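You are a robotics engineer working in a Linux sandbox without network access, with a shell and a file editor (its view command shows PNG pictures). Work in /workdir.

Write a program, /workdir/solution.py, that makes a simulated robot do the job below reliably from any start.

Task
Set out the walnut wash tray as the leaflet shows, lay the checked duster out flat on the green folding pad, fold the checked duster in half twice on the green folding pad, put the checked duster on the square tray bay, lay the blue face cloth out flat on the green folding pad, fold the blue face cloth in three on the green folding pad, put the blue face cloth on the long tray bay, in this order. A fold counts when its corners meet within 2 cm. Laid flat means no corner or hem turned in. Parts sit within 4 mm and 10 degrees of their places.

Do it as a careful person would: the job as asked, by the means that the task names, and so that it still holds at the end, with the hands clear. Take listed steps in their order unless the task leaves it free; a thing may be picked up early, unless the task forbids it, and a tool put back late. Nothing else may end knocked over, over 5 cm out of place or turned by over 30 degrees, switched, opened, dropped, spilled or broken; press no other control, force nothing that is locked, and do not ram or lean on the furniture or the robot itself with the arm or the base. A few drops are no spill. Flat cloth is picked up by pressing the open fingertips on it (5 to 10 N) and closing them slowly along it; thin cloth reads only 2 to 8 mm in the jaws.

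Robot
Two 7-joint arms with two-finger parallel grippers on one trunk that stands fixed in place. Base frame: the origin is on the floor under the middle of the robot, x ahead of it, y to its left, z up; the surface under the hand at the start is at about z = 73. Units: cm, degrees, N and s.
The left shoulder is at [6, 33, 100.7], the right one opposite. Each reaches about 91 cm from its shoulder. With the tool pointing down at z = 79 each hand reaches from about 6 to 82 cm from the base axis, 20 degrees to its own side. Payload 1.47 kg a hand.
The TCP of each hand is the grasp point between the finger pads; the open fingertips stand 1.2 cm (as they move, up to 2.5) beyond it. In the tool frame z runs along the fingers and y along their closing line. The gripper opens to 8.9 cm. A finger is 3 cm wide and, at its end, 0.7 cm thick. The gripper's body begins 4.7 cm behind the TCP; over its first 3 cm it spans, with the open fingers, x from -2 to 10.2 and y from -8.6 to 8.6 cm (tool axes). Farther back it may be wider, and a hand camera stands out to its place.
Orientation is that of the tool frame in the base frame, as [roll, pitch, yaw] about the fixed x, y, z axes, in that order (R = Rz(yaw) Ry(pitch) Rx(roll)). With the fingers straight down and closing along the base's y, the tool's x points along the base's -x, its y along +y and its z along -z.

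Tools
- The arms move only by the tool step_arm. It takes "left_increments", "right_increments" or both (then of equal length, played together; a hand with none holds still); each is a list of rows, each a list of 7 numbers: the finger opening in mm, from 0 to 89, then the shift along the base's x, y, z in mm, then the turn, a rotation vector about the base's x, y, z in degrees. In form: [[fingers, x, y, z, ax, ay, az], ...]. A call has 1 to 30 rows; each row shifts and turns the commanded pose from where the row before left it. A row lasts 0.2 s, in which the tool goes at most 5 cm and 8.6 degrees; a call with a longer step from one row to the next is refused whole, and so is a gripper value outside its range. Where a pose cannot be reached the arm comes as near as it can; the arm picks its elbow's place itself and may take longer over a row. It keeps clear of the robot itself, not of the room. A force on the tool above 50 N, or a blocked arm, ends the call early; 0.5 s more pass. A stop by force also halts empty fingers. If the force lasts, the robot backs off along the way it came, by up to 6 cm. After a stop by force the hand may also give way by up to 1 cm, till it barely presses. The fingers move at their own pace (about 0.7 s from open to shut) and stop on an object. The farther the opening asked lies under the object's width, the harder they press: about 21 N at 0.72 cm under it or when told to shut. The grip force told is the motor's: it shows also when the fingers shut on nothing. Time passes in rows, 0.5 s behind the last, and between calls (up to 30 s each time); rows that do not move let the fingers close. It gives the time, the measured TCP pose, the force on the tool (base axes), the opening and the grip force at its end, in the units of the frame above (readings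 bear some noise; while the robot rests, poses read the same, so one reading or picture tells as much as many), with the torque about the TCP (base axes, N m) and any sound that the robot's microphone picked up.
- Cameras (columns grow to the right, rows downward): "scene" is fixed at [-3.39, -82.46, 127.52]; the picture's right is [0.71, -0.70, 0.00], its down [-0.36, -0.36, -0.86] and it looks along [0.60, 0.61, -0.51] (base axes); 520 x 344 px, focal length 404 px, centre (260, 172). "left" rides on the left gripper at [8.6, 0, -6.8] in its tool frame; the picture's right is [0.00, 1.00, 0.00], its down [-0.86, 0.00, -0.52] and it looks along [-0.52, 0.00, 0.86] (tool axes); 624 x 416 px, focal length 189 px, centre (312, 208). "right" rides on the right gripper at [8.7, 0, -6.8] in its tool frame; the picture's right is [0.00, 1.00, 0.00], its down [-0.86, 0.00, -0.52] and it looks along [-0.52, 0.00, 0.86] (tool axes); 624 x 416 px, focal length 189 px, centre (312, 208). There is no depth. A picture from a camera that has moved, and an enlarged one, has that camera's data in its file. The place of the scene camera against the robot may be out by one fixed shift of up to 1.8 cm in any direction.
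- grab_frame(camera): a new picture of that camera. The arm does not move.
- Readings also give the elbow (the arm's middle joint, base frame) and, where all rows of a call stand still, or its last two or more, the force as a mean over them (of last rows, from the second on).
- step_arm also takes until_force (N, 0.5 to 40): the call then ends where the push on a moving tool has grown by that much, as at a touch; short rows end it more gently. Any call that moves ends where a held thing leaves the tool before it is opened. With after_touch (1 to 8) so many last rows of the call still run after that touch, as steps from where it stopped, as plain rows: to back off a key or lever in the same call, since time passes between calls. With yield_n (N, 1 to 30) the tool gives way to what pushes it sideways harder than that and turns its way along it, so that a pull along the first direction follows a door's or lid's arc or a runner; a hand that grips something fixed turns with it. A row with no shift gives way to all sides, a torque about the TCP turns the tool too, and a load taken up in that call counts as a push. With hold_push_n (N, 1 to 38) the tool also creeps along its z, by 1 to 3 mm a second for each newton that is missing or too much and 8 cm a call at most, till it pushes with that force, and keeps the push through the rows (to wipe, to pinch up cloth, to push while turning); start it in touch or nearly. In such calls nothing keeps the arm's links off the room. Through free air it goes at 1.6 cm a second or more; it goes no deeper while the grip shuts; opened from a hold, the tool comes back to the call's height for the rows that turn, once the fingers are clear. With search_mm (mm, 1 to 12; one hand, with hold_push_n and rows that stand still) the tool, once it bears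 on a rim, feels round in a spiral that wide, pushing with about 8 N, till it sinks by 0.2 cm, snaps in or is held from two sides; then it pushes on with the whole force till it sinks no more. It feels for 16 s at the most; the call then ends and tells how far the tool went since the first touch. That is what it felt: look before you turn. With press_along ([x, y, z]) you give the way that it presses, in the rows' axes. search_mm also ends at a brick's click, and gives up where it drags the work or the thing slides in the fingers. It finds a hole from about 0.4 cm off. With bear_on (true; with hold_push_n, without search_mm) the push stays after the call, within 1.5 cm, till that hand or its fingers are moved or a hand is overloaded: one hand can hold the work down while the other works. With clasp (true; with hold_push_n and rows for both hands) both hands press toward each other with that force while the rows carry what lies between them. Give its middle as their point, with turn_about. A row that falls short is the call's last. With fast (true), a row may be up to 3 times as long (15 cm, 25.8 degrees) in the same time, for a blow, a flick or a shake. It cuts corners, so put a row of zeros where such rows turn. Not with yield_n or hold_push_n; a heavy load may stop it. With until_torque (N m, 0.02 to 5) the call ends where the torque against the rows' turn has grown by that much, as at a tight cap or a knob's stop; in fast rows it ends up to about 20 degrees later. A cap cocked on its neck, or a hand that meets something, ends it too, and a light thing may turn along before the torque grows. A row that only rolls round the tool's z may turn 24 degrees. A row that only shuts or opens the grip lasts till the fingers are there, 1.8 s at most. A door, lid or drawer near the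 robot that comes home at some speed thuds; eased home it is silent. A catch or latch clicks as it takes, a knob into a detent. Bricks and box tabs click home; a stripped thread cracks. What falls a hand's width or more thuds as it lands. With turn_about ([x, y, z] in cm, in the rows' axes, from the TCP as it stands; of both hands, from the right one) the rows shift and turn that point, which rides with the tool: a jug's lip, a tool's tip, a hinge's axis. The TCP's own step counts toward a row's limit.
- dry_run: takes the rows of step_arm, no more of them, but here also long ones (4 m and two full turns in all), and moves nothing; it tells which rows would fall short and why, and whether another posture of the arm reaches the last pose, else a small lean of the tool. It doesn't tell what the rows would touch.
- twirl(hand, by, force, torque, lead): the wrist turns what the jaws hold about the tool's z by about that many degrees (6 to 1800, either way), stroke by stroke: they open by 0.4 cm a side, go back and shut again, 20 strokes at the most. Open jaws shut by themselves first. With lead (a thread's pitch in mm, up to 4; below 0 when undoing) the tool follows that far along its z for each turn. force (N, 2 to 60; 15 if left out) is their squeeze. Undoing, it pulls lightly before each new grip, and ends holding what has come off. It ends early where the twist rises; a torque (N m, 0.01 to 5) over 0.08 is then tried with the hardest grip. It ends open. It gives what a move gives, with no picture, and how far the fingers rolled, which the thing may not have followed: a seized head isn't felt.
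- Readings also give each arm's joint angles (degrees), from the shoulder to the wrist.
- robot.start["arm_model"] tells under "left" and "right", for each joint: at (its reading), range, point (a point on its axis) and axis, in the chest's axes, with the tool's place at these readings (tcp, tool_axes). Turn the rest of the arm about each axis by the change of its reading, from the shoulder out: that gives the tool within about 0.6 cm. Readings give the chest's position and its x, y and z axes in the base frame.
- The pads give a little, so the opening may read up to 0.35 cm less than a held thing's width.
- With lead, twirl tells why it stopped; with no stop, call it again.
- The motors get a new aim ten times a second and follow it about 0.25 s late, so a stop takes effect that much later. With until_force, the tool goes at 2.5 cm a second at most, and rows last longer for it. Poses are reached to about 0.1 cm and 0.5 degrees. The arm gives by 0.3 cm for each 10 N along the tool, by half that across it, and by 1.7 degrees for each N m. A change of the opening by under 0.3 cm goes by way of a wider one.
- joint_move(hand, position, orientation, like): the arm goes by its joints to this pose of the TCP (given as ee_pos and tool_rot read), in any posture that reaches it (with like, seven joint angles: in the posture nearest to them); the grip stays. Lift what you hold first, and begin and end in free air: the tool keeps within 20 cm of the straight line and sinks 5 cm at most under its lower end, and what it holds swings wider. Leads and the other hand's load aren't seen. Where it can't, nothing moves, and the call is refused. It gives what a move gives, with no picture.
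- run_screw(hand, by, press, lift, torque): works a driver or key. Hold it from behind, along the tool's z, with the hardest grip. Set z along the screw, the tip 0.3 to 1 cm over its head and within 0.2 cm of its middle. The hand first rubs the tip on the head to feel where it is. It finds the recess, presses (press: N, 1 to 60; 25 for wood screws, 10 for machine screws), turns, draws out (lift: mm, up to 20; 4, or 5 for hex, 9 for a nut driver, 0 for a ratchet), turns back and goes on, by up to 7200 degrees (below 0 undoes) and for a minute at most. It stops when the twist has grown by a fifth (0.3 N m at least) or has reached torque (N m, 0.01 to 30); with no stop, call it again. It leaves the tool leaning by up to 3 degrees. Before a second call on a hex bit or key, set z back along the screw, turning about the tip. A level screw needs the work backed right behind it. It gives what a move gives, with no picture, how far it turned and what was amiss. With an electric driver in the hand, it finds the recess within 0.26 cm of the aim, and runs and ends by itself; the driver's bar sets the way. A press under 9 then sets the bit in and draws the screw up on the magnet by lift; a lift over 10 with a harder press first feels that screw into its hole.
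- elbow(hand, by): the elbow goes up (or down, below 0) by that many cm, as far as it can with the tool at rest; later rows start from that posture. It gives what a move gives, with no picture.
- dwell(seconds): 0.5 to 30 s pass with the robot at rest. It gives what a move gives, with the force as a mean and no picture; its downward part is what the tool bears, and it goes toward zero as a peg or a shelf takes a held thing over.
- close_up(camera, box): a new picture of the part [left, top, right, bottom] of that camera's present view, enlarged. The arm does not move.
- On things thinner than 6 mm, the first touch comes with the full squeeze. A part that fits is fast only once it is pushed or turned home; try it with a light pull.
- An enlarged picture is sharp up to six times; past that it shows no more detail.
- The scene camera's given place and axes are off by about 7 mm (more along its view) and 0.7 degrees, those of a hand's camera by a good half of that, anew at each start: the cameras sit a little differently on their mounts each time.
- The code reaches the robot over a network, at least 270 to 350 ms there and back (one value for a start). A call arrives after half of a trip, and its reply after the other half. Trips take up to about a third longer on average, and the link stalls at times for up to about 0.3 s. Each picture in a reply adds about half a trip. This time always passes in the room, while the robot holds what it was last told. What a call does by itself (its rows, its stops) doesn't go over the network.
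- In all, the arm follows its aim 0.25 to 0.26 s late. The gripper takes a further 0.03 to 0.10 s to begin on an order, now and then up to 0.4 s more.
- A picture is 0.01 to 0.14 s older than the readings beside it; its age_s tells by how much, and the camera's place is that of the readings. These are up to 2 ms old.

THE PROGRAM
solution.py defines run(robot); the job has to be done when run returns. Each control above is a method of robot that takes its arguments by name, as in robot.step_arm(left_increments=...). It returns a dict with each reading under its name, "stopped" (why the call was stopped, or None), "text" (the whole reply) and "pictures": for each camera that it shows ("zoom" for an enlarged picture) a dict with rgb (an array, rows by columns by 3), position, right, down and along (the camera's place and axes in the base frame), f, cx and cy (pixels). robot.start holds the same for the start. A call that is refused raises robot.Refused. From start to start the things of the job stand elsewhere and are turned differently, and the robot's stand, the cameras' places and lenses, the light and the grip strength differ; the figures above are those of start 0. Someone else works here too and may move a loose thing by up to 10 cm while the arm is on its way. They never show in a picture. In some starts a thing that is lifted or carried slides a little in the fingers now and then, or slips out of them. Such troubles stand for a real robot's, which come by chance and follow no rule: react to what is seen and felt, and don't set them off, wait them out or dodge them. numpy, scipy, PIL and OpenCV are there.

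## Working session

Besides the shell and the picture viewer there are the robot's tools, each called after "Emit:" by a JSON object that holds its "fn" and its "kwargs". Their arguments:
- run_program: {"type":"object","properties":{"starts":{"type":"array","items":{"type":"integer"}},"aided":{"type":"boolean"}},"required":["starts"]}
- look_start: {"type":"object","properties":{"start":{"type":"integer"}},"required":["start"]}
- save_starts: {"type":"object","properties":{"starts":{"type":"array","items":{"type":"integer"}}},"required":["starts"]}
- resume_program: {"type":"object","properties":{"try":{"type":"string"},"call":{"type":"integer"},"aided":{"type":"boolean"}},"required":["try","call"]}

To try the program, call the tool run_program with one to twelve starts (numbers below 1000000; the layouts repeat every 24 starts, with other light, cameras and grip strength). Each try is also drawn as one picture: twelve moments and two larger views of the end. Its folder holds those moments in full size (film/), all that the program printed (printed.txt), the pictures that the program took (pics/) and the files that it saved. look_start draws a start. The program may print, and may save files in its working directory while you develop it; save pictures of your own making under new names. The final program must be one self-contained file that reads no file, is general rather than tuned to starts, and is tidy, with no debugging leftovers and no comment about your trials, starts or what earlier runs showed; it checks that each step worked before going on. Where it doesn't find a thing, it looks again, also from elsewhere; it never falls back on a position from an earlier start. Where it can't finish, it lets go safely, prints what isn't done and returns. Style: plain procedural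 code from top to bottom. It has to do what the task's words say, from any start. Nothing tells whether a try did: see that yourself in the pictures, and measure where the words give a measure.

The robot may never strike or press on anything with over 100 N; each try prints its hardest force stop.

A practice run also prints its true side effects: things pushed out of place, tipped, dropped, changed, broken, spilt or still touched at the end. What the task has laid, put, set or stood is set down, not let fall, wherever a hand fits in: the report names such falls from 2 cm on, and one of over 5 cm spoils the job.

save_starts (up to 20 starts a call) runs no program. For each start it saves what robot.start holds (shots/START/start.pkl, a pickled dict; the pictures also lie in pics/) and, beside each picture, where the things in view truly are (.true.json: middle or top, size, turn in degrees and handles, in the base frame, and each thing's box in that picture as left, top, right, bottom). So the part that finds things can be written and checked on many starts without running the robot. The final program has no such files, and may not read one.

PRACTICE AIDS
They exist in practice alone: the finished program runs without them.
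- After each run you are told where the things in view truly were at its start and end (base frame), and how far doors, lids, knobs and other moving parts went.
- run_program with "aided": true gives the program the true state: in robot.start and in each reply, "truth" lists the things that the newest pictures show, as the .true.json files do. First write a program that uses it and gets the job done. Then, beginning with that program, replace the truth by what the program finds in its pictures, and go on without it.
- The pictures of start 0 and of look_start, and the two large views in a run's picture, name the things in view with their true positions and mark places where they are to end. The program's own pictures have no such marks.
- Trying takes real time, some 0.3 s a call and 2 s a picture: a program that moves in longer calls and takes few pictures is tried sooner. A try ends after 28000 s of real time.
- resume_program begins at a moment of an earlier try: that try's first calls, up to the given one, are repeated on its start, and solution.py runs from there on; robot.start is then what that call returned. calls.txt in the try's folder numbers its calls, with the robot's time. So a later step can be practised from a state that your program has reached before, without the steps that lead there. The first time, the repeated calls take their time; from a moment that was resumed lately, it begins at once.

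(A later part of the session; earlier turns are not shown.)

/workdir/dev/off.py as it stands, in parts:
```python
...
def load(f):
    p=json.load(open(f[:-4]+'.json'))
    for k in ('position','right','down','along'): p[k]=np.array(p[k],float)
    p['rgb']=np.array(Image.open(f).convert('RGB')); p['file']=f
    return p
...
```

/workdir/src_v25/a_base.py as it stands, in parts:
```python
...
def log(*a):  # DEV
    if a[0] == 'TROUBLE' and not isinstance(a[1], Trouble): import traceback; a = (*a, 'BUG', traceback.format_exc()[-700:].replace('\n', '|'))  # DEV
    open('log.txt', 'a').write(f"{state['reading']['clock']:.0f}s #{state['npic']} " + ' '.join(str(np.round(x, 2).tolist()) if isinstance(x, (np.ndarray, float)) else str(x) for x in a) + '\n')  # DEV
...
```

```bash
cd /workdir && sed -n 300,570p src/b_tray.py; python3 dev/sm.py 28
```

```text
    if not best:
        raise Trouble('the %s is out of reach' % name)
    log('fetch', name.split()[0], *best[2:], 'room', float(best[1]))  # DEV
    return best[1:]


def take(hand, name, point, attitude, width, opening):
    """Goes down along the fingers, feeling for anything in the way, and shuts them on the part."""
    fingers = tool_axes(attitude)[:, 2]
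    above = point + fingers * (87 - point[2]) / fingers[2]
    use(hand)
    move({hand: goal(at(place(hand), max(place(hand)[2], 87)))}, {hand: goal(above, attitude[0], attitude[1:], 10 * opening)})
    if move({hand: goal(point), 'step': 0.5}, until_force=6):
        raise Trouble('something is in the way of the fingers')
    move({hand: goal(point, grip=10 * width - 3), 'rows': 3, 'ease': True}, {hand: goal(grip=0), 'rows': 2})
    log('took', jaws(hand), place(hand) - point)  # DEV
    if abs(jaws(hand) - width + 0.1) > 0.5:
        raise Trouble('the %s is not in the jaws' % name)
    pose, closing = state['parts'][name], unit(at(axes(hand)[:, 1], 0))
    offset = place(hand) - at(pose, level_under(name, pose[:2]))
    state['held'] = hand, name, offset - ((place(hand) - point) @ closing) * closing, attitude


def carry(end, level, turn):
    """Carries the held part, feeling for anything in its way, to over the end, and turns it.
    Returns the TCP's offset from the part's foot."""
    hand, name, offset, attitude = state['held']
    part, start, points = PARTS[name], (place(hand) - offset)[:2], obstacles(name, 'tray')
    turned = np.r_[attitude[0] + turn, placed(np.r_[0, 0, turn], attitude[1:])]
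    after = at(placed(np.r_[0, 0, turn], offset[:2]), offset[2])
    radius = part.width / 2 if part.length == part.width else math.hypot(part.length, part.width) / 2

    def is_free(via, z):
        for share in np.linspace(0.1, 1, 8):
            for foot, lag, pose in ((start + (via - start) * share, offset, attitude),
                                    (via + (end - via) * share, offset + (after - offset) * share, attitude + (turned - attitude) * share)):
                if (clearance(at(foot, z) + lag, pose, jaws(hand), points) < 0.7
                        or (np.linalg.norm(points[points[:, 2] > z - 1.2, :2] - foot, axis=1) < radius + 1).any()):
                    return False
        return True

    vias = [start + 8 * direction(heading(end - start) + angle) for angle in (0, 30, -30, 60, -60, 90, -90)]
    via, z = next(((via, z) for z in (max(76.4, level + 1.6), 77.8, 80, 82.2) for via in vias if is_free(via, z)), (start, 84))
    log('carry', z, via - start)  # DEV
    width = jaws(hand)
    move({hand: goal(at(start, z) + offset), 'step': 1.5})
    for share in (0, 0.34, 0.67, 1):
        lag, pose = offset + (after - offset) * share, attitude + (turned - attitude) * share
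        touched = move({hand: goal(at(via + (end - via) * share, z) + lag, pose[0], pose[1:]), 'step': 1}, until_force=4)
        state['held'] = hand, name, lag, pose
        if touched or jaws(hand) < width - 0.4:
            raise Trouble('the %s has slid down in the jaws, or met something' % name)
    return after


def release():
    """Opens the jaws a little and draws them off the part."""
    hand = state.pop('held')[0]
    fingers = axes(hand)[:, 2]
    move({hand: goal(grip=min(10 * jaws(hand) + 13, 89)), 'rows': 3},
         {hand: goal(place(hand) - 3 * fingers), 'step': 1.5}, {hand: goal(at(place(hand) - 5 * fingers, 88))})


def free_place(name, ahead=2):
    points, liked = obstacles(name)[:, :2], state['pad'][:2] + [ahead, -3]
    spots = [liked + [x, y] for x in range(-9, 10, 3) for y in range(-6, 10, 3)]
    return min(spots, key=lambda p: norm(p - liked) - 10 * min(np.linalg.norm(points - p, axis=1).min(), 10))


def set_down():
    """Lowers the held part until it stands, and lets go."""
    hand, name, offset, _ = state['held']
    foot = (place(hand) - offset)[:2]
    move({hand: goal(at(foot, PAD_Z - 1.3) + offset), 'step': 0.3}, until_force=3)
    log('stood', place(hand) - at(foot, PAD_Z) - offset, jaws(hand))  # DEV
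    state['parts'][name] = np.r_[foot, state['parts'][name][2]]
    release()


def stand_up(name, middle, way):
    """Takes a lying bottle with the fingers slanting towards its foot, and turns it upright over the pad."""
    state['parts'][name] = np.r_[middle, 0]
    level, points, grips = level_under(name, middle), obstacles(name, 'tray'), []
    for hand in HANDS:
        attitude = np.r_[nearest_turn(heading(way) + 180, bearing(hand, middle) + 180, 360), -25 * way]
        point = at(middle + 0.5 * way, level + 1.0) - TIP * tool_axes(attitude)[:, 2]
        if in_range(hand, point, attitude[0]):
            grips.append((in_reach(hand, point, attitude), hand == nearer_hand(middle), hand, point, attitude))
    hand, point, attitude = max(grips)[2:]
    if clearance(point, attitude, 4.8, points) < 0:
        raise Trouble('the %s lies where the fingers have no room' % name)
    take(hand, name, point, attitude, 3.0, 4.8)
    end = free_place(name, 8)
    attitude = np.r_[180, 65 * AHEAD]
    offset = at(0.5 * AHEAD, 3.2) - TIP * tool_axes(attitude)[:, 2]
    move({hand: goal(at(point, 85 if level > PAD_Z else 80)), 'step': 2}, {hand: goal(at(end, place(hand)[2] + 6)), 'step': 2},
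         {hand: goal(at(end, PAD_Z + 5) + offset, 180, (0, 0))}, {hand: goal(lean=attitude[1:])})
    state['held'] = hand, name, offset, attitude
    set_down()


def label_heading(name, middle):
    """The direction in which the label of a bottle on the pad faces, from views all round it."""
    part, angles = PARTS[name], np.arange(0, 360, 2)
    outward = np.array([direction(angle) for angle in angles])
    skin = np.array([[at(middle + 1.5 * way, PAD_Z + z) for z in np.arange(1.7, 3.5, 0.2)] for way in outward])
    facing, paper = [], []
    for yaw in (300, 180, 60):
        move({'right': goal(at(middle - 9 * direction(yaw), 84), yaw, (0, 0), 89)})
        pic = close_up('right', at(middle, PAD_Z + 3), 4)
        red, blue, _ = hues(pic)
        facing.append(outward @ unit(pic['position'][:2] - middle))
        paper.append((np.hypot(sample(pic, red, skin) - 0.05, sample(pic, blue, skin) + 0.08) < 0.17).mean(1))
    paper = np.array(paper)[np.argmax(facing, 0), np.arange(len(angles))]
    log('paper', ''.join(str(int(9 * p)) for p in paper[::2]))  # DEV
    window = np.abs(nearest_turn(angles[:, None] - angles, 0, 360)) < 70
    near = window[np.argmax(window @ paper)] & (paper > 0.5)
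    if near.sum() < 20:
        raise Trouble('the label of the %s is not seen' % name)
    return heading(outward[near].sum(0))


def peck(point, rim):
    """Lifts the held part off what it rests on, and lowers it at the point. Returns the height at which it stops."""
    move({'right': goal(at(aim('right'), max(place('right')[2], rim + 0.3)))}, {'right': goal(at(point, rim + 0.45))})
    move({'right': goal(at(point, rim - 0.5)), 'step': 0.12}, {'right': goal(at(point, rim - 1.5)), 'step': 0.2}, until_force=3)
    return place('right')[2]


def lower_into(name, seat):
    """The held part first feels the recess's rim, since it may have slid in the jaws.
    Then it is lowered into the recess; while it lands on the rim, it is tried a little aside."""
    move({'right': goal(seat + 0.8 * UP - at(AHEAD, 0)), 'step': 0.25}, until_force=3)
    rim = max(place('right')[2], seat[2] + RECESS_DEPTH - 0.1)
    log('rim', place('right') - seat)  # DEV
    for shift in PECKS:
        rim = max(rim, peck(seat[:2] + shift, rim))
        log('peck', place('right') - seat)  # DEV
        if place('right')[2] < rim - 0.5:
            break
    else:
        move({'right': goal(), 'rows': 3}, hold_push_n=8, search_mm=5)
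        log('search', place('right') - seat)  # DEV
    if place('right')[2] > rim - 0.5:
        raise Trouble('the %s did not go in' % name)
    if place('right')[2] > rim - RECESS_DEPTH + 0.25:
        move({'right': goal(at(aim('right'), rim - RECESS_DEPTH)), 'step': 0.15}, until_force=8)
        log('home', place('right') - seat)  # DEV


def set_in(name, pose):
    """Takes the part from the pad with upright fingers, and sets it into its place in the tray."""
    part, tray = PARTS[name], state['tray']
    end = placed(tray, part.place)
    if name == SOAP:
        end = state['parts'][DISH][:2]
    if part.length > part.width:
        grips = [(nearest_turn(pose[2], yaw, 180), tray[2] + put) for yaw in (90, 270) for put in (90, 270)]
    else:
        turn = tray[2] + 180 - label_heading(name, pose[:2]) if 'bottle' in name else 0
        grips = [(nearest_turn(put - turn, 215, 360), put) for put in range(30, 340, 10)]
        log('label', float(tray[2] + 180 - turn))  # DEV
    points, lift = obstacles(name, 'tray', DISH), part.hold + finger_reach(part.width)

    def cost(grip):
        room = min(clearance(at(pose, PAD_Z + lift), [grip[0], 0, 0], part.width + 1.8, points),
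                   clearance(at(end, part.floor + lift), [grip[1], 0, 0], part.width + 1.3, points))
        return abs(grip[1] - grip[0]) + abs(grip[1] - 180) - 400 * min(room, 1.2)

    yaw, put = min((grip for grip in grips if in_range('right', pose, grip[0]) and in_range('right', end, grip[1])), key=cost)
    take('right', name, at(pose, PAD_Z + lift), np.array([yaw, 0, 0]), part.width, part.width + 1.8)
    seat = at(end, part.floor) + carry(end - AHEAD, part.floor + RECESS_DEPTH, put - yaw)
    lower_into(name, seat)
    state['parts'][name] = np.r_[end, tray[2] + 90]
    release()


def sits(name, pic, pose):
    """Whether the part is down in its place."""
    part, tray = PARTS[name], fit_tray(pic, state['tray'])
    if tray is None or norm(placed(tray, part.place) - placed(state['tray'], part.place)) > 0.15:
        find_tray()
        tray = state['tray']
    state['tray'] = tray
    turn = abs(nearest_turn(pose[2] - tray[2] - 90, 0, 180)) * (part.length > part.width)
    log('sits?', pose[:2] - placed(tray, part.place), float(turn))  # DEV
    return norm(pose[:2] - placed(tray, part.place)) < 0.3 and turn < 6


def free_the_hands():
    """After a mishap: sets what is still held down on the pad, and lifts the hands clear."""
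    try:
        if 'held' in state and jaws(state['held'][0]) > 1:
            hand, name, offset, _ = state['held']
            if not on_pad(place(hand) - offset):
                z = place(hand)[2] + 4
                move({hand: goal(at(place(hand), z)), 'step': 1.5}, {hand: goal(at(free_place(name) + offset[:2], z)), 'step': 2})
            set_down()
    except Trouble:
        pass
    if 'held' in state:
        hand, name, offset, _ = state.pop('held')
        state['parts'][name] = np.r_[(place(hand) - offset)[:2], 0]
    for hand in HANDS:
        if place(hand)[2] < 86:
            move({hand: goal(grip=min(10 * jaws(hand) + 13, 89)), 'rows': 3}, {hand: goal(at(place(hand), 88)), 'step': 2})


def on_pad(point):
    return max(abs(point[:2] - state['pad'][:2])) < PAD_HALF - 4


def fetch(name, pose):
    """Brings the part to the pad; or first its neighbour, if that leaves the fingers no room."""
    room, hand, *grip = plan_fetch(name, pose)
    gaps = {other: norm(state['parts'][other][:2] - pose[:2]) for other in state['loose']
            if other != name and other in state['parts'] and not on_pad(state['parts'][other])}
    if room < 0.3 and gaps and min(gaps.values()) < 10:
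        name = min(gaps, key=gaps.get)
        room, hand, *grip = plan_fetch(name, find_part(name)[1])
    take(hand, name, *grip)
    carry(free_place(name), PAD_Z, 0)
    set_down()


def set_out_parts():
    """Each loose part is fetched to the pad, where it can be measured and taken exactly, and from there goes into the tray.
    The bottles share the leaflet's last step, so one that cannot be fetched waits till the others are out of its way."""
    tries = Counter()
    while state['loose']:
        name = state['loose'][0]
        tries[name] += 1
        if tries[name] > 14:
            raise Trouble('the %s is not in its place' % name)
        try:
            pic, pose = find_part(name)
            if level_under(name, pose[:2]) > PAD_Z and sits(name, pic, pose):
                state['loose'].remove(name)
            elif on_pad(pose):
                set_in(name, pose)
            else:
                fetch(name, pose)
        except MISHAPS as trouble:
            log('TROUBLE', trouble)  # DEV
            free_the_hands()
            if 'bottle' in name and not (name in state['parts'] and on_pad(state['parts'][name])):
                state['loose'].append(state['loose'].pop(0))


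def set_out_tray():
    state.update(parts={}, heaps=[], loose=list(PARTS))
    find_tray()
    find_leaflet()
    pad = state['pad'][:2]
    survey('right', pad + [21, -23], 108)
    survey('left', pad + [21, 13], 108)
    pic = picture('left')
    for cloth in CLOTH_SIZE:
        mask = cloth_mask(pic, cloth)
        if mask is not None:
            state['heaps'].append([at(p, 75) for p in on_plane(pic, all_pixels(pic)[::4, ::4][mask[::4, ::4]], 75)])
    log('survey', [(k.split()[0], (v[:2] - truth(k)[:2]).round(1).tolist()) for k, v in state['parts'].items()])  # DEV
    set_out_parts()
480 T692 190 H M 661 s 769 
      838s FOLD-c 206[14.3 14.6 14.2 14.3]g0.2#75 u=-0.65 PUT 197[13.3 14.4 14.7 13.8]g0.8#80 u,o,s=-0.6,-2.23,0.0 119 H 450 V 579 s 594 R 524 V 614 s 628 630 
      1244s FOLD-b [13.8 13.6] 214[8.2 25.3 8.7 25.5]g0.7#105 u=-0.52 PUT 195[24.1 8.6 23.2 8.1]g1.4#112 u,o,s=-0.46,2.58,1.9 198 H 489 V 513 R 572 s 617 
      1569s FOLD-b [13.7 13.8] 205[8.0 25.6 8.2 24.8]g0.3#128 u=-0.73 PUT 188[24.4 7.8 24.4 7.8]g1.0#133 u,o,s=-0.51,2.07,1.9 193 H 496 V M !the left hand did not get there! 501 H M 604 H 471 H 484 R 529 V 592 s 606 622 
      2311s FOLD-b [14.3 14.0] 210[24.9 8.7 25.3 8.3]g0.7#181 u=-0.47 PUT 204[25.6 8.4 22.6 9.5]g2.3#186 u,o,s=0.43,2.53,2.2 END2424 rt=5883
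488 T647 163 H 658 V 746 s 763 
      806s FOLD-c 206[14.5 13.9 14.5 14.5]g0.3#74 u=-0.67 PUT 194[14.2 13.6 13.9 13.9]g0.3#79 u,o,s=-0.83,-2.41,0.0 178 H 389 V 559 s 586 R 560 s 584 V 616 s 632 
      1196s FOLD-b [14.1 14.2] 223[9.0 24.9 8.9 25.4]g0.6#101 u=-0.18 PUT 193[8.3 23.7 8.8 22.0]g1.0#106 u,o,s=-0.04,-1.7,0.0 END1303 rt=2591
489 !the white soap dish was not foun !the white soap dish was not foun T745 193 H M 657 V 696 s 736 s 715 R 723 s 756 
      998s FOLD-c 199[14.5 14.4 13.9 13.7]g0.6#104 u=-0.69 PUT 193[13.7 14.3 13.9 13.8]g0.4#109 u,o,s=-0.82,-1.75,0.0 147 H 270 H 534 V M 534 R 605 607 s 630 
      1433s FOLD-b [13.3 13.3] 219[26.2 9.0 26.5 7.9]g0.5#134 u=-0.18 PUT 183[7.3 24.6 8.4 22.1]g1.0#139 u,o,s=-0.12,-1.99,0.0 END1550 rt=3019
491 !stopped in row 11 (right hand):  T634 167 H 615 V 646 R !the hem was not caught! 582 H !the left hand did not get there! 165 H 674 s 758 
      956s FOLD-c 204[14.0 13.8 14.9 14.5]g0.9#90 u=-0.29 PUT 195[13.5 14.0 14.3 14.2]g1.0#95 u,o,s=-0.57,-2.22,0.0 139 H 456 V 480 R 532 V 579 s 570 R 574 s 585 V 542 R 581 s 614 s 622 
      1438s FOLD-b [13.6 14.1] 219[8.7 24.9 9.0 25.2]g0.7#118 u=-0.15 PUT 186[7.8 24.0 8.8 21.6]g1.2#123 u,o,s=0.41,-1.99,0.0 190 H !no corner was caught! 184 H 362 V 422 R 456 V 586 s 614 
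      1893s FOLD-b [13.5 13.4] 202[7.8 25.4 7.7 26.9]g0.6#156 u=-0.43 PUT 189[8.1 23.4 7.9 24.4]g1.0#161 u,o,s=-0.53,-2.27,0.0 END2011 rt=4710
492 !stopped in row 7 (left hand): th T648 156 162 H 642 V M 675 s 682 R 725 s 767 
      879s FOLD-c 208[14.6 14.8 14.1 14.3]g0.4#78 u=-0.45 PUT 196[14.1 13.6 14.0 14.3]g0.5#83 u,o,s=-0.92,-2.41,0.0 153 H 525 V 602 s 602 R 607 610 s 633 
      1231s FOLD-b [13.3 13.1] 206[26.1 8.3 26.1 7.5]g0.4#104 u=-0.2 PUT 200[8.2 25.9 8.6 23.0]g1.2#109 u,o,s=-0.65,-2.39,0.0 END1344 rt=2605
493 T626 167 173 H 682 s 751 s 771 
      784s FOLD-c 205[14.5 14.5 14.2 14.3]g0.5#75 u=-0.73 PUT 198[13.9 13.9 14.6 14.2]g0.8#80 u,o,s=-0.78,-2.04,0.0 150 H 438 V 557 s 550 R 631 
      1109s FOLD-b [14.2 14.0] 223[25.6 8.6 24.9 9.3]g0.6#99 u=0.05 223 H 312 H 555 s 555 V M 526 R 563 s 572 V 622 
      1572s FOLD-b [14.8 14.2] 223[9.2 25.2 8.7 24.7]g0.3#131 u=0.03 PUT 202[9.7 22.9 8.7 21.4]g1.4#136 u,o,s=0.61,-1.02,0.0 208 H 516 V 573 s 615 !the left hand did not get there! 618 
      1864s FOLD-b [13.9 14.0] 207[25.5 8.0 24.9 8.4]g0.3#152 u=-0.71 PUT 190[9.0 24.0 7.6 23.2]g1.9#157 u,o,s=0.05,-2.03,0.0 END1978 rt=4484
494 T619 187 H 579 V M !the left hand did not get there! 571 H 710 s 771 
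      886s FOLD-c 199[13.8 14.2 14.2 14.3]g0.7#82 u=-0.61 PUT 196[13.9 13.8 14.4 13.9]g0.4#87 u,o,s=-0.94,-2.24,0.0 158 H 501 V 606 606 s 612 612 s 626 
      1190s FOLD-b [14.1 14.1] 231[9.4 25.4 9.1 24.8]g0.5#105 u=0.18 231 H 544 V 598 s 632 
      1414s FOLD-b [13.4 13.2] 206[7.8 26.0 8.0 26.0]g0.3#123 u=-0.54 PUT 214[8.3 26.5 9.5 23.5]g1.9#128 u,o,s=-0.02,-1.93,0.0 END1529 rt=3248
497 T684 161 H 659 V 741 s 763 770 
      884s FOLD-c 205[14.7 14.5 14.3 14.2]g0.9#75 u=-0.35 PUT 196[13.7 13.9 14.6 14.0]g0.7#80 u,o,s=-0.91,-2.05,0.0 153 H 539 V 595 s 617 s 624 
      1200s FOLD-b [13.9 13.8] 215[24.7 8.8 25.3 8.7]g0.8#99 u=-0.44 PUT 189[8.3 24.8 9.2 20.5]g1.9#104 u,o,s=1.52,-1.25,0.0 193 H 521 V M 531 R 531 V 583 s 625 
      1548s FOLD-b [13.9 13.9] 214[25.0 9.0 25.1 8.2]g0.5#121 u=-0.25 PUT 189[5.8 23.3 11.0 22.3]g2.8#126 u,o,s=1.2,-0.97,0.0 192 H 279 H 545 V 600 s 612 621 
      1943s FOLD-b [13.0 13.3] 207[26.4 8.2 25.7 7.7]g0.3#150 u=-0.42 PUT 187[8.1 24.7 8.0 22.3]g1.5#155 u,o,s=-0.25,-1.15,0.0 END2063 rt=4688
499 !something is in the way of the f !stopped in row 5 (right hand): t T791 159 H 634 V 740 750 
      965s FOLD-c 208[14.4 13.7 14.9 15.0]g0.7#82 u=-0.22 PUT 199[14.9 13.8 14.0 13.9]g0.3#87 u,o,s=-0.6,-1.95,0.0 154 H !stopped in row 3 (right hand): t! 195 H 446 V 529 R 600 s 623 
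      1322s FOLD-b [13.0 12.9] 205[7.6 25.9 8.0 26.7]g0.7#107 u=-0.3 PUT 188[7.7 23.3 8.1 24.4]g0.9#112 u,o,s=-0.49,-1.77,0.0 END1437 rt=2615
500 !something is in the way of the f T694 163 155 H 628 V M 637 R 660 s 683 V 742 s 775 
      960s FOLD-c 208[14.6 15.4 13.9 14.1]g0.9#86 u=0.16 208 H 704 s 761 
      1181s FOLD-c !the right hand did not get there! 205 H 528 V 624 R 727 s 765 770 
      1471s FOLD-c 185[13.7 13.8 14.1 13.4]g1.0#120 u=-0.12 PUT 178[12.7 13.0 13.7 14.5]g1.3#125 u,o,s=0.0,-2.18,0.0 152 H 550 s 572 V 601 s 604 !the right hand did not get there! 608 s 609 R 566 s 613 s 598 V 591 s 597 R 612 s 628 
      1997s FOLD-b [14.0 13.6] 206[25.4 8.4 25.1 8.0]g0.4#156 u=-0.71 PUT 191[23.9 7.3 22.1 9.7]g2.4#161 u,o,s=0.55,-1.11,0.0 196 H 522 V 454 H 465 R 571 s 620 620 s 613 s 634 
      2466s FOLD-b [14.2 13.5] 210[8.4 24.9 8.3 25.4]g0.4#188 u=-0.8 PUT 180[8.4 22.8 8.2 21.4]g1.4#193 u,o,s=0.56,-1.18,0.0 184 H 540 V 586 s 612 !the right hand did not get there! 617 s 620 613 R 577 s 619 !the left hand did not get there! 621 s 624 623 s 627 626 V 604 606 s 611 s 619 
      3008s FOLD-b [14.1 14.1] 209[8.2 25.2 8.7 25.2]g1.0#222 u=-0.33 PUT 181[7.4 23.0 8.6 22.4]g1.8#227 u,o,s=-0.14,-0.14,0.0 END3121 rt=7392
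501 T810 192 H 633 V 664 s 751 !stopped in row 5 (right hand): t! 759 s 767 s 769 
      1026s FOLD-c 193[14.5 14.4 13.6 13.5]g1.3#83 u=-0.02 PUT 193[14.0 13.9 14.3 13.5]g0.5#88 u,o,s=-0.79,-2.41,0.0 133 H 510 V 581 s 574 R 578 s 600 V 615 
      1408s FOLD-b [14.0 14.0] 229[9.3 24.9 9.2 24.8]g0.3#109 u=0.08 229 H 529 V 599 s 617 s 624 s 626 
      1646s FOLD-b [12.9 13.1] 203[26.6 7.7 25.7 8.0]g1.0#126 u=-0.29 PUT 189[8.1 25.2 7.7 23.6]g0.8#131 u,o,s=-0.55,-2.11,0.0 END1763 rt=3458
503 !stopped in row 3 (left hand): th !stopped in row 1 (right hand): t T723 170 H 614 V 741 s 776 779 
      900s FOLD-c 209[14.9 14.8 14.0 14.3]g0.5#80 u=-0.35 PUT 198[13.5 14.0 14.7 14.2]g0.7#85 u,o,s=-0.8,-2.07,0.0 132 H 574 s 632 
      1177s FOLD-b [13.1 13.2] 206[26.3 7.9 26.0 7.9]g0.2#105 u=-0.56 PUT 191[9.0 24.7 7.5 22.5]g1.7#110 u,o,s=-0.23,-2.02,0.0 END1294 rt=2502
```

```bash
cd /workdir && grep -h "short of the bay" runs/028_start*/log.txt | awk '{print}' | sort -k7 -n | uniq | head -30; for s in 480 489 492 493 497 500; do echo $s; grep "short of the bay" runs/028_start$s/log.txt | head -1; done; grep -B3 -A1 " short right\| short left" runs/028_start500/log.txt | cut -c1-260 | head -40; cat dev/tr.py
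```

```text
1227s #108 short of the bay 0.0 [7.0, -32.0] 0.0 0.0
1240s #104 short of the bay 0.0 [7.21, -31.95] 0.0 0.0
1273s #107 short of the bay 0.0 [7.02, -56.0] 0.0 0.0
1369s #110 short of the bay 0.0 [7.31, -31.93] 0.0 0.0
1464s #126 short of the bay 0.0 [7.07, -55.99] 0.0 0.0
1483s #137 short of the bay 0.0 [7.44, -55.94] 0.0 0.0
1484s #121 short of the bay 0.0 [7.03, -31.99] 0.0 0.0
1624s #134 short of the bay 0.0 [6.99, -56.0] 0.0 0.0
1696s #129 short of the bay 0.0 [7.19, -31.96] 0.0 0.0
1911s #155 short of the bay 0.0 [7.05, -55.99] 0.0 0.0
1947s #159 short of the bay 0.0 [7.03, -31.99] 0.0 0.0
1251s #102 short of the bay 0.9 [10.65, -55.99] 0.0 0.0
1599s #124 short of the bay 0.9 [10.64, -55.99] 0.0 0.0
1993s #153 short of the bay 0.9 [10.61, -56.0] 0.0 0.0
2046s #159 short of the bay 0.9 [10.69, -55.98] 0.0 0.0
2518s #191 short of the bay 0.9 [10.62, -56.0] 0.0 0.0
3054s #225 short of the bay 0.9 [10.71, -55.98] 0.0 0.0
1312s #110 short of the bay 5.4 [7.98, -57.69] 2.2 1.9
1618s #131 short of the bay 5.4 [7.91, -57.7] 2.2 1.9
2357s #184 short of the bay 5.7 [7.26, -57.96] 2.2 2.2
1293s #108 short of the bay 9.0 [0.94, -60.61] 2.2 5.5
480
1293s #108 short of the bay 9.0 [0.94, -60.61] 2.2 5.5
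489
1483s #137 short of the bay 0.0 [7.44, -55.94] 0.0 0.0
492
1273s #107 short of the bay 0.0 [7.02, -56.0] 0.0 0.0
493
1624s #134 short of the bay 0.0 [6.99, -56.0] 0.0 0.0
497
1251s #102 short of the bay 0.9 [10.65, -55.99] 0.0 0.0
500
2046s #159 short of the bay 0.9 [10.69, -55.98] 0.0 0.0
1181s #103 FOLD checked duster
1192s #103 [pinched] rt=2276 L[43.77, 0.97, 75.92] w0.2 R[44.61, -13.87, 75.9] w0.25
1219s #103 early row 5 (row 5: joint 1 at its end (1 is at the shoulder); short by 0.7 cm and 8.0 degrees)
1219s #103 short right [43.5, -1.92, 77.02, 180.0, 0.0, -40.0, 0.0] [43.59, -2.64, 77.34] [179.7, -0.17, -32.0] [175.4, -82.2, -94.5, 94.5, -82.9, 117.0, 89.5]
1219s #103 TROUBLE the right hand did not get there
1224s #103 early row 3 (row 3: joint 1 at its end (1 is at the shoulder); short by 3.1 cm and 1.0 degrees)
1224s #103 short right [43.58, -2.61, 90.0, 179.7, -0.17, -32.0, 35.0] [43.81, -2.87, 86.68] [179.34, -0.15, -31.8] [175.1, -70.3, -91.7, 92.1, -72.3, 119.4, 86.7]
1231s #103 tidied right [91.4, -80.0, -48.2, 121.6, -55.9, 117.8, 135.8] [-11.9, -25.0, 0.0, 128.5, 0.4, 76.7, 78.2]
--
1770s #143 SMOOTH d
1786s #144 LOOK area 604 sides [24.0, 25.7, 23.5, 25.6] gaps [0.7, 2.2, 0.1, 0.0] mid [1.1, 0.9] K [(14, 13, 88, 0.6), (-10, 15, 79, 2.1), (-12, -11, 97, 0.7), (8, -13, 142, 3.9), (12, -10, 122, 2.1)]
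1786s #144 WIPE
1804s #144 short right [54.97, -16.12, 83.28, 217.95, 0.0, 0.0, 69.57] [55.47, -15.91, 78.75] [217.9, 0.96, 0.24] [22.5, 24.5, -3.6, 116.9, 2.4, 37.6, -20.5]
1804s #144 TROUBLE the right hand did not get there
--
2716s #204 SMOOTH d
2732s #205 LOOK area 612 sides [25.4, 24.4, 25.5, 24.3] gaps [1.5, 0.0, 2.0, 0.4] mid [-1.8, 0.8] K [(9, 14, 96, 0.9), (-13, 13, 127, 2.8), (-15, 10, 138, 3.3), (-13, -13, 88, 0.7), (11, -8, 127, 2.8)]
2732s #205 WIPE
2750s #205 short right [53.95, -15.05, 83.4, 227.12, 0.0, 0.0, 65.99] [54.1, -14.86, 79.7] [226.9, 1.0, -0.25] [9.2, 22.5, 11.9, 118.7, -8.2, 38.7, -20.2]
2750s #205 TROUBLE the right hand did not get there
--
2826s #209 SMOOTH d
2842s #210 LOOK area 619 sides [25.5, 24.6, 25.5, 24.1] gaps [1.2, 0.1, 0.6, 0.2] mid [-1.7, 0.6] K [(9, 14, 90, 0.7), (-13, 13, 125, 2.6), (-15, 10, 136, 2.9), (-13, -13, 89, 0.5), (11, -11, 94, 1.6)]
2842s #210 WIPE
2854s #210 short left [33.27, 3.94, 83.71, 226.97, 0.0, 0.0, 49.88] [33.6, 3.61, 78.8] [227.0, 0.59, -0.55] [59.1, 6.9, -12.0, 143.3, 2.8, 29.2, 91.8]
2854s #210 TROUBLE the left hand did not get there
"""tr.py run start t0 t1"""
import pickle,sys,numpy as np,re
run,s,t0,t1=sys.argv[1:5]
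R=pickle.load(open(f'/workdir/runs/{int(run):03d}_start{s}/log.pkl','rb'))
I=lambda v:','.join('%d'%round(x) for x in v)
for r in R:
    if 'left_ee_pos' in r and float(t0)<=r['clock']<=float(t1):
        m=re.search(r'\(row \d+: [^)]*\)?[^)]*\)',r.get('text',''))
        print('%.0f'%r['clock'],*[f"{h[0].upper()} {I(r[h+'_ee_pos'])} w{r[h+'_width']:.1f} F{I(r[h+'_wrist_force'])} q[{I(r[h+'_joint angles'])}] e{I(r[h+'_elbow'])} |" for h in('left','right')],(r.get('stopped') or '')[:40],m.group(0)[:50] if m else '')
```

```bash
cd /workdir && python3 - <<'E'
import pickle,glob,collections,re
c=collections.Counter()
for f in sorted(glob.glob('runs/028_start*/log.pkl')):
    R=pickle.load(open(f,'rb'))
    for r in R:
        s=r.get('stopped')
        if s and 'as was asked' not in s: c[re.sub(r'[\d.]+','#',s)[:230]]+=1
for k,v in c.most_common(): print(v,k)
E
cat dev/mock.py | head -90
```

```text
11 stopped in row # (right hand): the held thing left the tool; the commanded pose is now the measured one
10 stopped in row # (left hand): the held thing left the tool; the commanded pose is now the measured one
2 stopped in row # (right hand): it sank and bears again, or is held from two sides; the commanded pose is now the measured one
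2 stopped in row # (right hand): the force on the tool passed its limit at # N (the readings are from after the stop); the commanded pose is now the measured one
import sys,pickle,numpy as np,os,traceback
sys.path.insert(0,'/workdir'); os.chdir('/tmp')
import solution as s
from scipy.spatial.transform import Rotation as R
s.log=lambda *a:print("   ",*a) if "short of" in str(a[0]) and a[1] else 0; s.tell=lambda *a:0; s.tidy_posture=lambda *a:0; s.peek=s.view=lambda *a:0
class Robot:
    class Refused(Exception): pass
    def __init__(r):
        r.start=pickle.load(open('/workdir/shots/0/start.pkl','rb')); r.r={k:v for k,v in r.start.items() if k not in('pictures','truth')}; r.notes={}; r.t=0
    def note(r,k,v,worst=max):
        key=(r.tag,k); r.notes[key]=worst(r.notes.get(key,v),v)
    def step_arm(r,left_increments=None,right_increments=None,**o):
        rows={'left':left_increments,'right':right_increments}; n=len(left_increments or right_increments); assert 0<n<=30
        r.r=dict(r.r)
        for i in range(n):
            F={}
            for h in s.HANDS:
                if rows[h]:
                    w=np.array(rows[h][i]); assert np.isfinite(w).all() and np.linalg.norm(w[1:4])<=(150 if o.get('fast') else 50) and np.linalg.norm(w[4:])<=8.6
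                    r.r[h+'_ee_pos']=(np.array(r.r[h+'_ee_pos'])+w[1:4]/10).tolist()
                    r.r[h+'_tool_rot']=(R.from_rotvec(w[4:],degrees=True)*R.from_euler('xyz',r.r[h+'_tool_rot'],degrees=True)).as_euler('xyz',degrees=True).tolist()
                    r.r[h+'_width']=max(w[0]/10,0.2)
                M=R.from_euler('xyz',r.r[h+'_tool_rot'],degrees=True).as_matrix(); p=np.array(r.r[h+'_ee_pos']); F[h]=p,M
                f=M[:,2]; lean=s.unit(f[:2])*np.degrees(np.arccos(min(1,-f[2]))); T=R.from_rotvec([-lean[1],lean[0],0],degrees=True).as_matrix()@M@s.FINGERS_DOWN
                att=np.r_[s.nearest_turn(s.heading(T[:,0]),s.state['attitude'][h][0],360),lean]
                st=s.stretch(h,p,att)
                if st>63.2: r.note(h[0]+'far',round(st,1))
                if st<18.3: r.note(h[0]+'near',round(st,1),min)
                d=abs(s.nearest_turn(att[0]-s.bearing(h,p)-180,0,360))
                if d>170: r.note(h[0]+'wrist',round(d))
                if r.pts is not None:
                    c=s.clearance(p,att,r.r[h+'_width'],r.pts)
                    if c<1.0: r.note(h[0]+'clear',round(c,1),min)
                low=min((p+M@[x,y,z])[2] for x,y,z in ((11,2.5,-6.6),(11,-2.5,-6.6),(-6,2,-8.3),(-6,-2,-8.3),(0,6.5,-3.7),(0,-6.5,-3.7)))
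                if low<74.7: r.note(h[0]+'low',round(low,1),min)
                if np.linalg.norm(lean)>48 and p[2]<80: r.note(h[0]+'lean',round(np.linalg.norm(lean)))
                F[h]=p,M,att
            pl,Ml,_=F['left']; G=np.array([pl+Ml@[x,y,z] for x,y,z in [(x,y,z) for x in(-6,0,11) for y in(-2,2) for z in(-8.3,-12)]+[(x,y,z) for x in(-3.3,3.3) for y in(-5.3,0,5.3) for z in (-4.7,-12,-20)]])
            c=s.clearance(F['right'][0],F['right'][2],r.r['right_width'],G)
            if c<2.5: r.note('hands',(round(float(c),1),F['left'][0].round().tolist(),F['left'][2].round().tolist(),F['right'][0].round().tolist(),F['right'][2].round().tolist()),min)
        r.t+=0.2*n+0.9
        return dict(r.r,text='ok',stopped=None,pictures={})
def rect(c,a,b,turn=0):
    return s.placed(np.r_[c,turn],s.rectangle(-a/2,a/2,-b/2,b/2,0.1)[0])
for P in ((50.5,-11.5),(45.5,-6.5),(40.5,-6.5),(50.5,-1.5),(40.5,8.5),(45.5,3.5),(50.5,8.5)):
    r=Robot(); r.tag='start'; r.pts=None; s.begin(r); P=np.array(P); S=s.state
    S.update(pad=np.r_[P,0],tray=np.r_[P+[0,-36],0],heaps=[],leaflet=np.array([P+[31,-25],P+[31,20]]),flip={'left':0,'right':0})
    S['parts']={k:np.r_[P+[0,-36]+v.place,90] for k,v in s.PARTS.items()}
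    s.move({h:s.park(h) for h in s.HANDS}); r.notes={}; r.pts=s.obstacles('tray'); W=s.work_place(); D,B=s.DUSTER,s.FACE_CLOTH
    s.close_up=lambda *a:None; s.picture=lambda h:None
    def low(h,c,d):
        top=s.place(s.OTHER[h]); s.move({h:s.goal(top+[0,8*s.SIDE[h],-33],s.OUTWARD[h],s.inward(h,70),0)}); return 36
    s.take_lowest_point=low
    def do(tag,f,*a):
        o=s.outline; s.outline=lambda *a:None; s.look_at(D,P); s.outline=o
        r.tag=tag; t=r.t
        try: f(*a)
        except Exception: print(tag,traceback.format_exc()[-400:])
        r.tag='look'; s.move({h:s.goal(s.at(s.place(h),max(s.place(h)[2],84))) for h in s.HANDS})
    e=np.array([max(P[0]-12,33),P[1]]); tri=np.array([e+[0,-18],e+[18,0],e+[0,18]])
    s.outline=lambda *a: np.vstack([np.linspace(p,q,int(10*s.norm(q-p)),endpoint=False) for p,q in zip(tri,np.roll(tri,-1,0))])
    do('heap',s.lay_from_heap,D,rect(P+[-8,26],14,15,20))
    for k in range(4):
        L=rect(W,27,27,8); do('relay%d'%k,s.lay_again,D,L,*s.hems(s.quadrangle(L))[k],(1,-1)[k//2])
    for k in(1,-1): do('drag%d'%k,s.draw_smooth,D,rect(W-[3*k,0],27,27,3),k*s.AHEAD)
    S.update(zflip=180)
    s.cloth_end=lambda h,c,start,ahead:start+9*ahead
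    do('book',s.fold_in_four,D,rect(W,28,28,3))
    for k,v in enumerate(((2.5,0.5,0),(3.0,0.7,0))):
        S['sled']=v; do('sled%d'%k,s.draw_into_square_bay,D,rect(np.array([max(P[0]-4,42)-1,P[1]+2]),14,14))
    do('wipe',s.turn_out,rect(W,26,26,3)[25:-5])
    def ft():
        S['tray']=S['tray']+[0,2.9,0]; S['parts']={k:np.r_[S['tray'][:2]+v.place,90] for k,v in s.PARTS.items()}; r.pts=s.obstacles('tray'); s.move({'right':s.viewpoint(s.at(s.placed(S['tray'],(9,7)),96),0,180,15)})
    s.find_tray=ft
    do('Z',s.fold_in_three,B,rect(W,26,26,3))
    S['sling']=(4.2,0.2,9,0.9,0); do('slingS',s.sling_into_long_bay,B,rect(W+[2,5.5*(1 if P[1]<0 else -1)],25,8))
    for k,L in enumerate((rect(P+[-6.2,-29.7],14,14),rect(P+[0,-45],25,8))): do('redo%d'%k,s.pick_up_heap,L)
    if P[1]<-10:
        do('heap2',s.lay_from_heap,B,rect(P+[0,-42],25,8)); do('Z2',s.fold_in_three,B,rect(W,26,26,3))
        for k in range(4):
            L=rect(W,25,25,8); do('relay2%d'%k,s.lay_again,B,L,*s.hems(s.quadrangle(L))[k],(1,-1)[k//2])
    do('anyhow',s.put_down_anyhow)
    T={}
    for (t,k),v in r.notes.items(): T.setdefault(t,[]).append(f'{k}={v}')
    for t,v in T.items(): print('  ',t,*v)
```

```bash
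cd /workdir && python3 dev/tr.py 28 500 1175 1222 | cut -c1-220; echo; python3 dev/tr.py 28 500 1468 1512 | cut -c1-220; echo; python3 dev/tr.py 28 500 1795 1805 | cut -c1-260; echo;  python3 dev/tr.py 28 501 1022 1068 | cut -c1-220; grep -A4 "FOLD check" runs/028_start*/log.txt | grep pinched
```

```text
1176 L 32,5,84 w0.0 F1,0,0 q[49,1,-5,138,9,48,127] e10,29,130 | R 33,-18,84 w0.0 F-1,0,0 q[37,-13,-11,153,3,49,114] e5,-35,131 |  
1181 L 38,-6,102 w8.9 F0,0,0 q[54,-2,4,115,-20,58,66] e8,30,130 | R 40,-40,104 w8.8 F0,0,-1 q[23,-30,-27,130,-13,78,92] e-3,-39,128 |  
1184 L 44,1,93 w4.8 F0,0,0 q[44,7,-4,116,0,57,134] e12,27,129 | R 45,-14,93 w4.8 F0,0,0 q[34,-4,-8,129,-1,56,114] e9,-32,130 |  
1187 L 43,1,77 w4.8 F0,0,0 q[47,23,-7,124,5,34,131] e17,21,126 | R 45,-14,76 w4.8 F0,0,1 q[36,15,-10,137,6,28,108] e17,-26,128 |  
1192 L 44,1,76 w0.2 F-1,0,9 q[47,24,-7,123,5,32,130] e18,21,125 | R 45,-14,76 w0.2 F-2,-1,8 q[37,16,-10,137,6,27,109] e17,-26,128 |  
1194 L 43,1,89 w0.2 F0,-2,0 q[48,10,-8,119,2,52,133] e13,26,128 | R 45,-14,89 w0.2 F-1,3,-1 q[37,-2,-11,132,0,50,113] e10,-31,130 |  
1200 L 41,1,88 w0.2 F-1,-3,0 q[48,7,-5,125,1,48,132] e12,27,130 | R 40,-14,88 w0.2 F0,2,0 q[35,-7,-7,141,-1,46,119] e8,-32,130 |  
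1206 L 42,-18,92 w0.2 F0,1,0 q[38,18,13,114,50,26,8] e16,24,127 | R 44,-24,92 w0.2 F-1,1,0 q[65,-29,-68,143,17,50,-11] e5,-46,127 |  
1208 L 42,-4,78 w0.2 F0,0,-1 q[22,23,19,129,82,23,-38] e20,26,126 | R 43,-11,78 w0.2 F0,0,0 q[130,-35,-112,145,29,13,-17] e22,-44,124 |  
1209 L 42,-2,76 w0.2 F0,-1,0 q[20,24,19,130,85,24,-43] e21,26,126 | R 44,-8,78 w0.2 F0,1,0 q[135,-37,-114,144,29,10,-15] e23,-43,123 |  
1215 L 40,27,104 w8.9 F1,0,-1 q[-12,-28,18,130,9,77,92] e-3,29,129 | R 44,-9,78 w0.2 F0,0,0 q[135,-37,-114,144,29,10,-15] e23,-43,123 |  
1217 L 40,27,104 w8.9 F0,0,0 q[-12,-28,18,130,8,77,92] e-3,29,129 | R 44,-5,78 w0.2 F0,1,0 q[176,-23,-139,128,-25,37,55] e21,-31,126 |  
1219 L 40,27,104 w8.9 F0,1,-1 q[-12,-28,18,130,9,77,92] e-3,29,129 | R 44,-3,77 w0.2 F1,0,0 q[175,-82,-94,94,-83,117,90] e36,-30,104 |  (row 5: joint 1 at its end (1 is at the shoulder);
1220 L 40,27,104 w8.9 F0,0,0 q[-12,-28,18,130,9,77,92] e-3,29,129 | R 44,-3,77 w0.2 F0,0,0 q[175,-82,-94,94,-83,117,89] e36,-30,104 |  
1222 L 40,26,104 w8.9 F0,0,0 q[-12,-28,18,130,9,77,92] e-3,29,129 | R 44,-3,77 w3.5 F0,0,0 q[175,-84,-93,94,-84,118,90] e35,-30,104 |  

1471 L 38,-6,102 w8.8 F-1,1,-1 q[42,-2,16,115,-18,58,65] e8,30,130 | R 40,-40,104 w8.9 F0,0,1 q[2,-26,-11,130,-5,76,84] e-2,-34,130 |  
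1476 L 47,1,93 w4.8 F-1,-1,-1 q[32,11,6,110,-2,59,129] e15,27,128 | R 47,-14,93 w4.8 F0,1,0 q[14,-1,11,126,0,56,115] e10,-31,130 |  
1478 L 47,1,77 w4.8 F1,-1,0 q[35,26,3,118,-2,36,129] e20,23,124 | R 46,-14,76 w4.8 F-1,1,0 q[16,18,10,133,-6,29,120] e19,-28,127 |  
1488 L 47,1,76 w0.2 F-3,-1,9 q[35,27,3,118,-2,34,129] e20,22,124 | R 47,-13,76 w0.2 F-2,2,9 q[16,18,9,133,-6,28,121] e19,-29,127 |  
1490 L 46,1,89 w0.2 F0,-7,0 q[35,13,3,114,-1,53,128] e15,26,128 | R 46,-14,89 w0.2 F0,5,0 q[15,1,11,129,0,50,116] e12,-31,130 |  
1496 L 41,1,88 w0.2 F0,-6,0 q[37,7,6,125,-1,48,133] e13,27,129 | R 41,-14,88 w0.2 F0,5,1 q[15,-7,14,141,2,46,117] e7,-32,130 |  
1502 L 42,-17,92 w0.2 F0,0,0 q[25,19,28,115,42,22,14] e17,25,127 | R 44,-25,92 w0.2 F0,1,-1 q[28,-12,-34,141,39,59,-29] e6,-36,130 |  
1505 L 42,-4,78 w0.2 F0,0,0 q[2,27,40,130,74,15,-36] e23,29,125 | R 43,-11,78 w0.2 F1,-1,0 q[42,15,-24,140,79,43,-49] e17,-26,128 |  
1506 L 42,-2,76 w0.2 F1,0,0 q[0,28,40,132,76,15,-40] e23,30,125 | R 44,-9,78 w0.2 F0,0,-1 q[43,17,-22,138,81,42,-48] e17,-25,127 |  

1796 L 40,27,104 w8.9 F0,0,0 q[28,-26,-14,129,-6,77,107] e-1,38,129 | R 53,-13,76 w0.0 F0,1,0 q[26,26,-4,120,2,34,-17] e22,-26,125 |  
1802 L 40,27,104 w8.9 F0,-1,0 q[28,-26,-14,129,-6,77,107] e-1,38,129 | R 55,-16,75 w7.0 F-2,2,8 q[22,29,-3,117,3,34,-21] e23,-26,124 |  
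1804 L 40,27,104 w8.9 F0,1,1 q[28,-26,-14,129,-6,77,107] e-1,38,129 | R 55,-16,79 w6.9 F2,-1,3 q[22,24,-4,117,2,38,-20] e22,-27,125 | stopped in row 2 (right hand): the held  

1026 L 33,-1,102 w8.9 F0,0,0 q[30,-18,28,129,-10,57,62] e1,33,130 | R 35,-34,104 w8.9 F0,0,0 q[-9,-37,5,137,3,80,84] e-7,-30,127 |  
1031 L 41,6,93 w4.8 F0,0,0 q[14,-4,24,128,2,56,126] e8,30,131 | R 40,-9,93 w4.8 F0,0,1 q[-2,-9,36,132,6,56,121] e5,-30,130 |  
1034 L 40,6,77 w4.8 F0,0,1 q[16,16,21,136,-12,29,136] e18,27,127 | R 40,-9,77 w4.8 F0,1,0 q[2,15,32,139,-16,29,138] e18,-30,128 |  
1044 L 40,6,76 w0.2 F-2,2,8 q[18,18,20,135,-13,28,137] e19,27,127 | R 40,-9,76 w0.2 F-1,-1,9 q[3,16,30,140,-18,27,139] e18,-30,127 |  
1046 L 40,6,89 w0.2 F-1,0,0 q[15,0,23,130,0,50,127] e10,30,130 | R 40,-9,89 w0.2 F0,1,0 q[-1,-5,35,134,3,50,123] e8,-30,131 |  
1052 L 37,6,88 w0.2 F1,0,0 q[14,-4,26,137,3,47,129] e8,30,130 | R 37,-9,88 w0.2 F0,0,-1 q[-1,-9,38,141,8,46,122] e5,-30,130 |  
1057 L 42,-13,92 w0.2 F0,0,0 q[12,13,37,122,48,25,6] e16,28,128 | R 44,-19,92 w0.2 F1,0,0 q[7,-10,-5,142,47,57,-28] e6,-33,131 |  
1060 L 42,1,78 w0.2 F1,0,0 q[-8,24,44,136,72,18,-38] e21,32,126 | R 44,-5,78 w0.2 F0,-1,1 q[19,17,8,136,78,33,-44] e19,-28,127 |  
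1061 L 42,3,76 w0.2 F0,0,0 q[-10,25,43,137,74,18,-44] e22,32,126 | R 44,-3,77 w0.2 F0,0,1 q[21,19,9,134,80,31,-44] e19,-27,127 |  
1067 L 35,32,104 w8.9 F-1,0,0 q[-46,-46,33,136,24,86,67] e-5,18,124 | R 44,-3,77 w0.2 F0,-1,-1 q[21,19,9,134,80,31,-44] e19,-27,127 |  
runs/028_start480/log.txt-854s #74 [pinched] rt=1217 L[49.74, -4.37, 75.9] w0.28 R[49.48, -19.43, 75.91] w0.23
runs/028_start488/log.txt-833s #73 [pinched] rt=1253 L[47.08, 11.09, 75.9] w0.24 R[47.08, -3.62, 75.91] w0.25
runs/028_start489/log.txt-1010s #103 [pinched] rt=1473 L[40.35, 0.63, 75.93] w0.22 R[41.15, -13.79, 75.92] w0.25
runs/028_start491/log.txt-972s #89 [pinched] rt=1685 L[40.82, 15.27, 75.91] w0.2 R[39.96, 0.62, 75.9] w0.23
runs/028_start492/log.txt-896s #77 [pinched] rt=1350 L[51.93, 6.16, 75.9] w0.25 R[51.86, -8.63, 75.91] w0.23
runs/028_start493/log.txt-801s #74 [pinched] rt=1167 L[52.42, 6.11, 75.91] w0.22 R[52.44, -8.67, 75.91] w0.25
runs/028_start494/log.txt-903s #81 [pinched] rt=1435 L[49.66, 6.12, 75.91] w0.24 R[49.73, -8.58, 75.9] w0.2
runs/028_start497/log.txt-900s #74 [pinched] rt=1319 L[45.05, 1.08, 75.91] w0.23 R[44.88, -13.82, 75.92] w0.22
runs/028_start499/log.txt-982s #81 [pinched] rt=1314 L[48.07, 9.98, 75.91] w0.22 R[47.6, -4.66, 75.92] w0.22
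runs/028_start500/log.txt-973s #85 [pinched] rt=1447 L[45.01, 1.03, 75.91] w0.25 R[45.14, -14.05, 75.9] w0.22
runs/028_start500/log.txt-1192s #103 [pinched] rt=2276 L[43.77, 0.97, 75.92] w0.2 R[44.61, -13.87, 75.9] w0.25
runs/028_start500/log.txt-1488s #119 [pinched] rt=3163 L[46.57, 1.2, 75.92] w0.22 R[46.52, -13.45, 75.91] w0.24
runs/028_start501/log.txt-1044s #82 [pinched] rt=1423 L[40.49, 5.84, 75.89] w0.21 R[40.39, -9.0, 75.93] w0.23
runs/028_start503/log.txt-918s #79 [pinched] rt=1304 L[42.76, 6.59, 75.94] w0.19 R[42.95, -8.35, 75.93] w0.23
```

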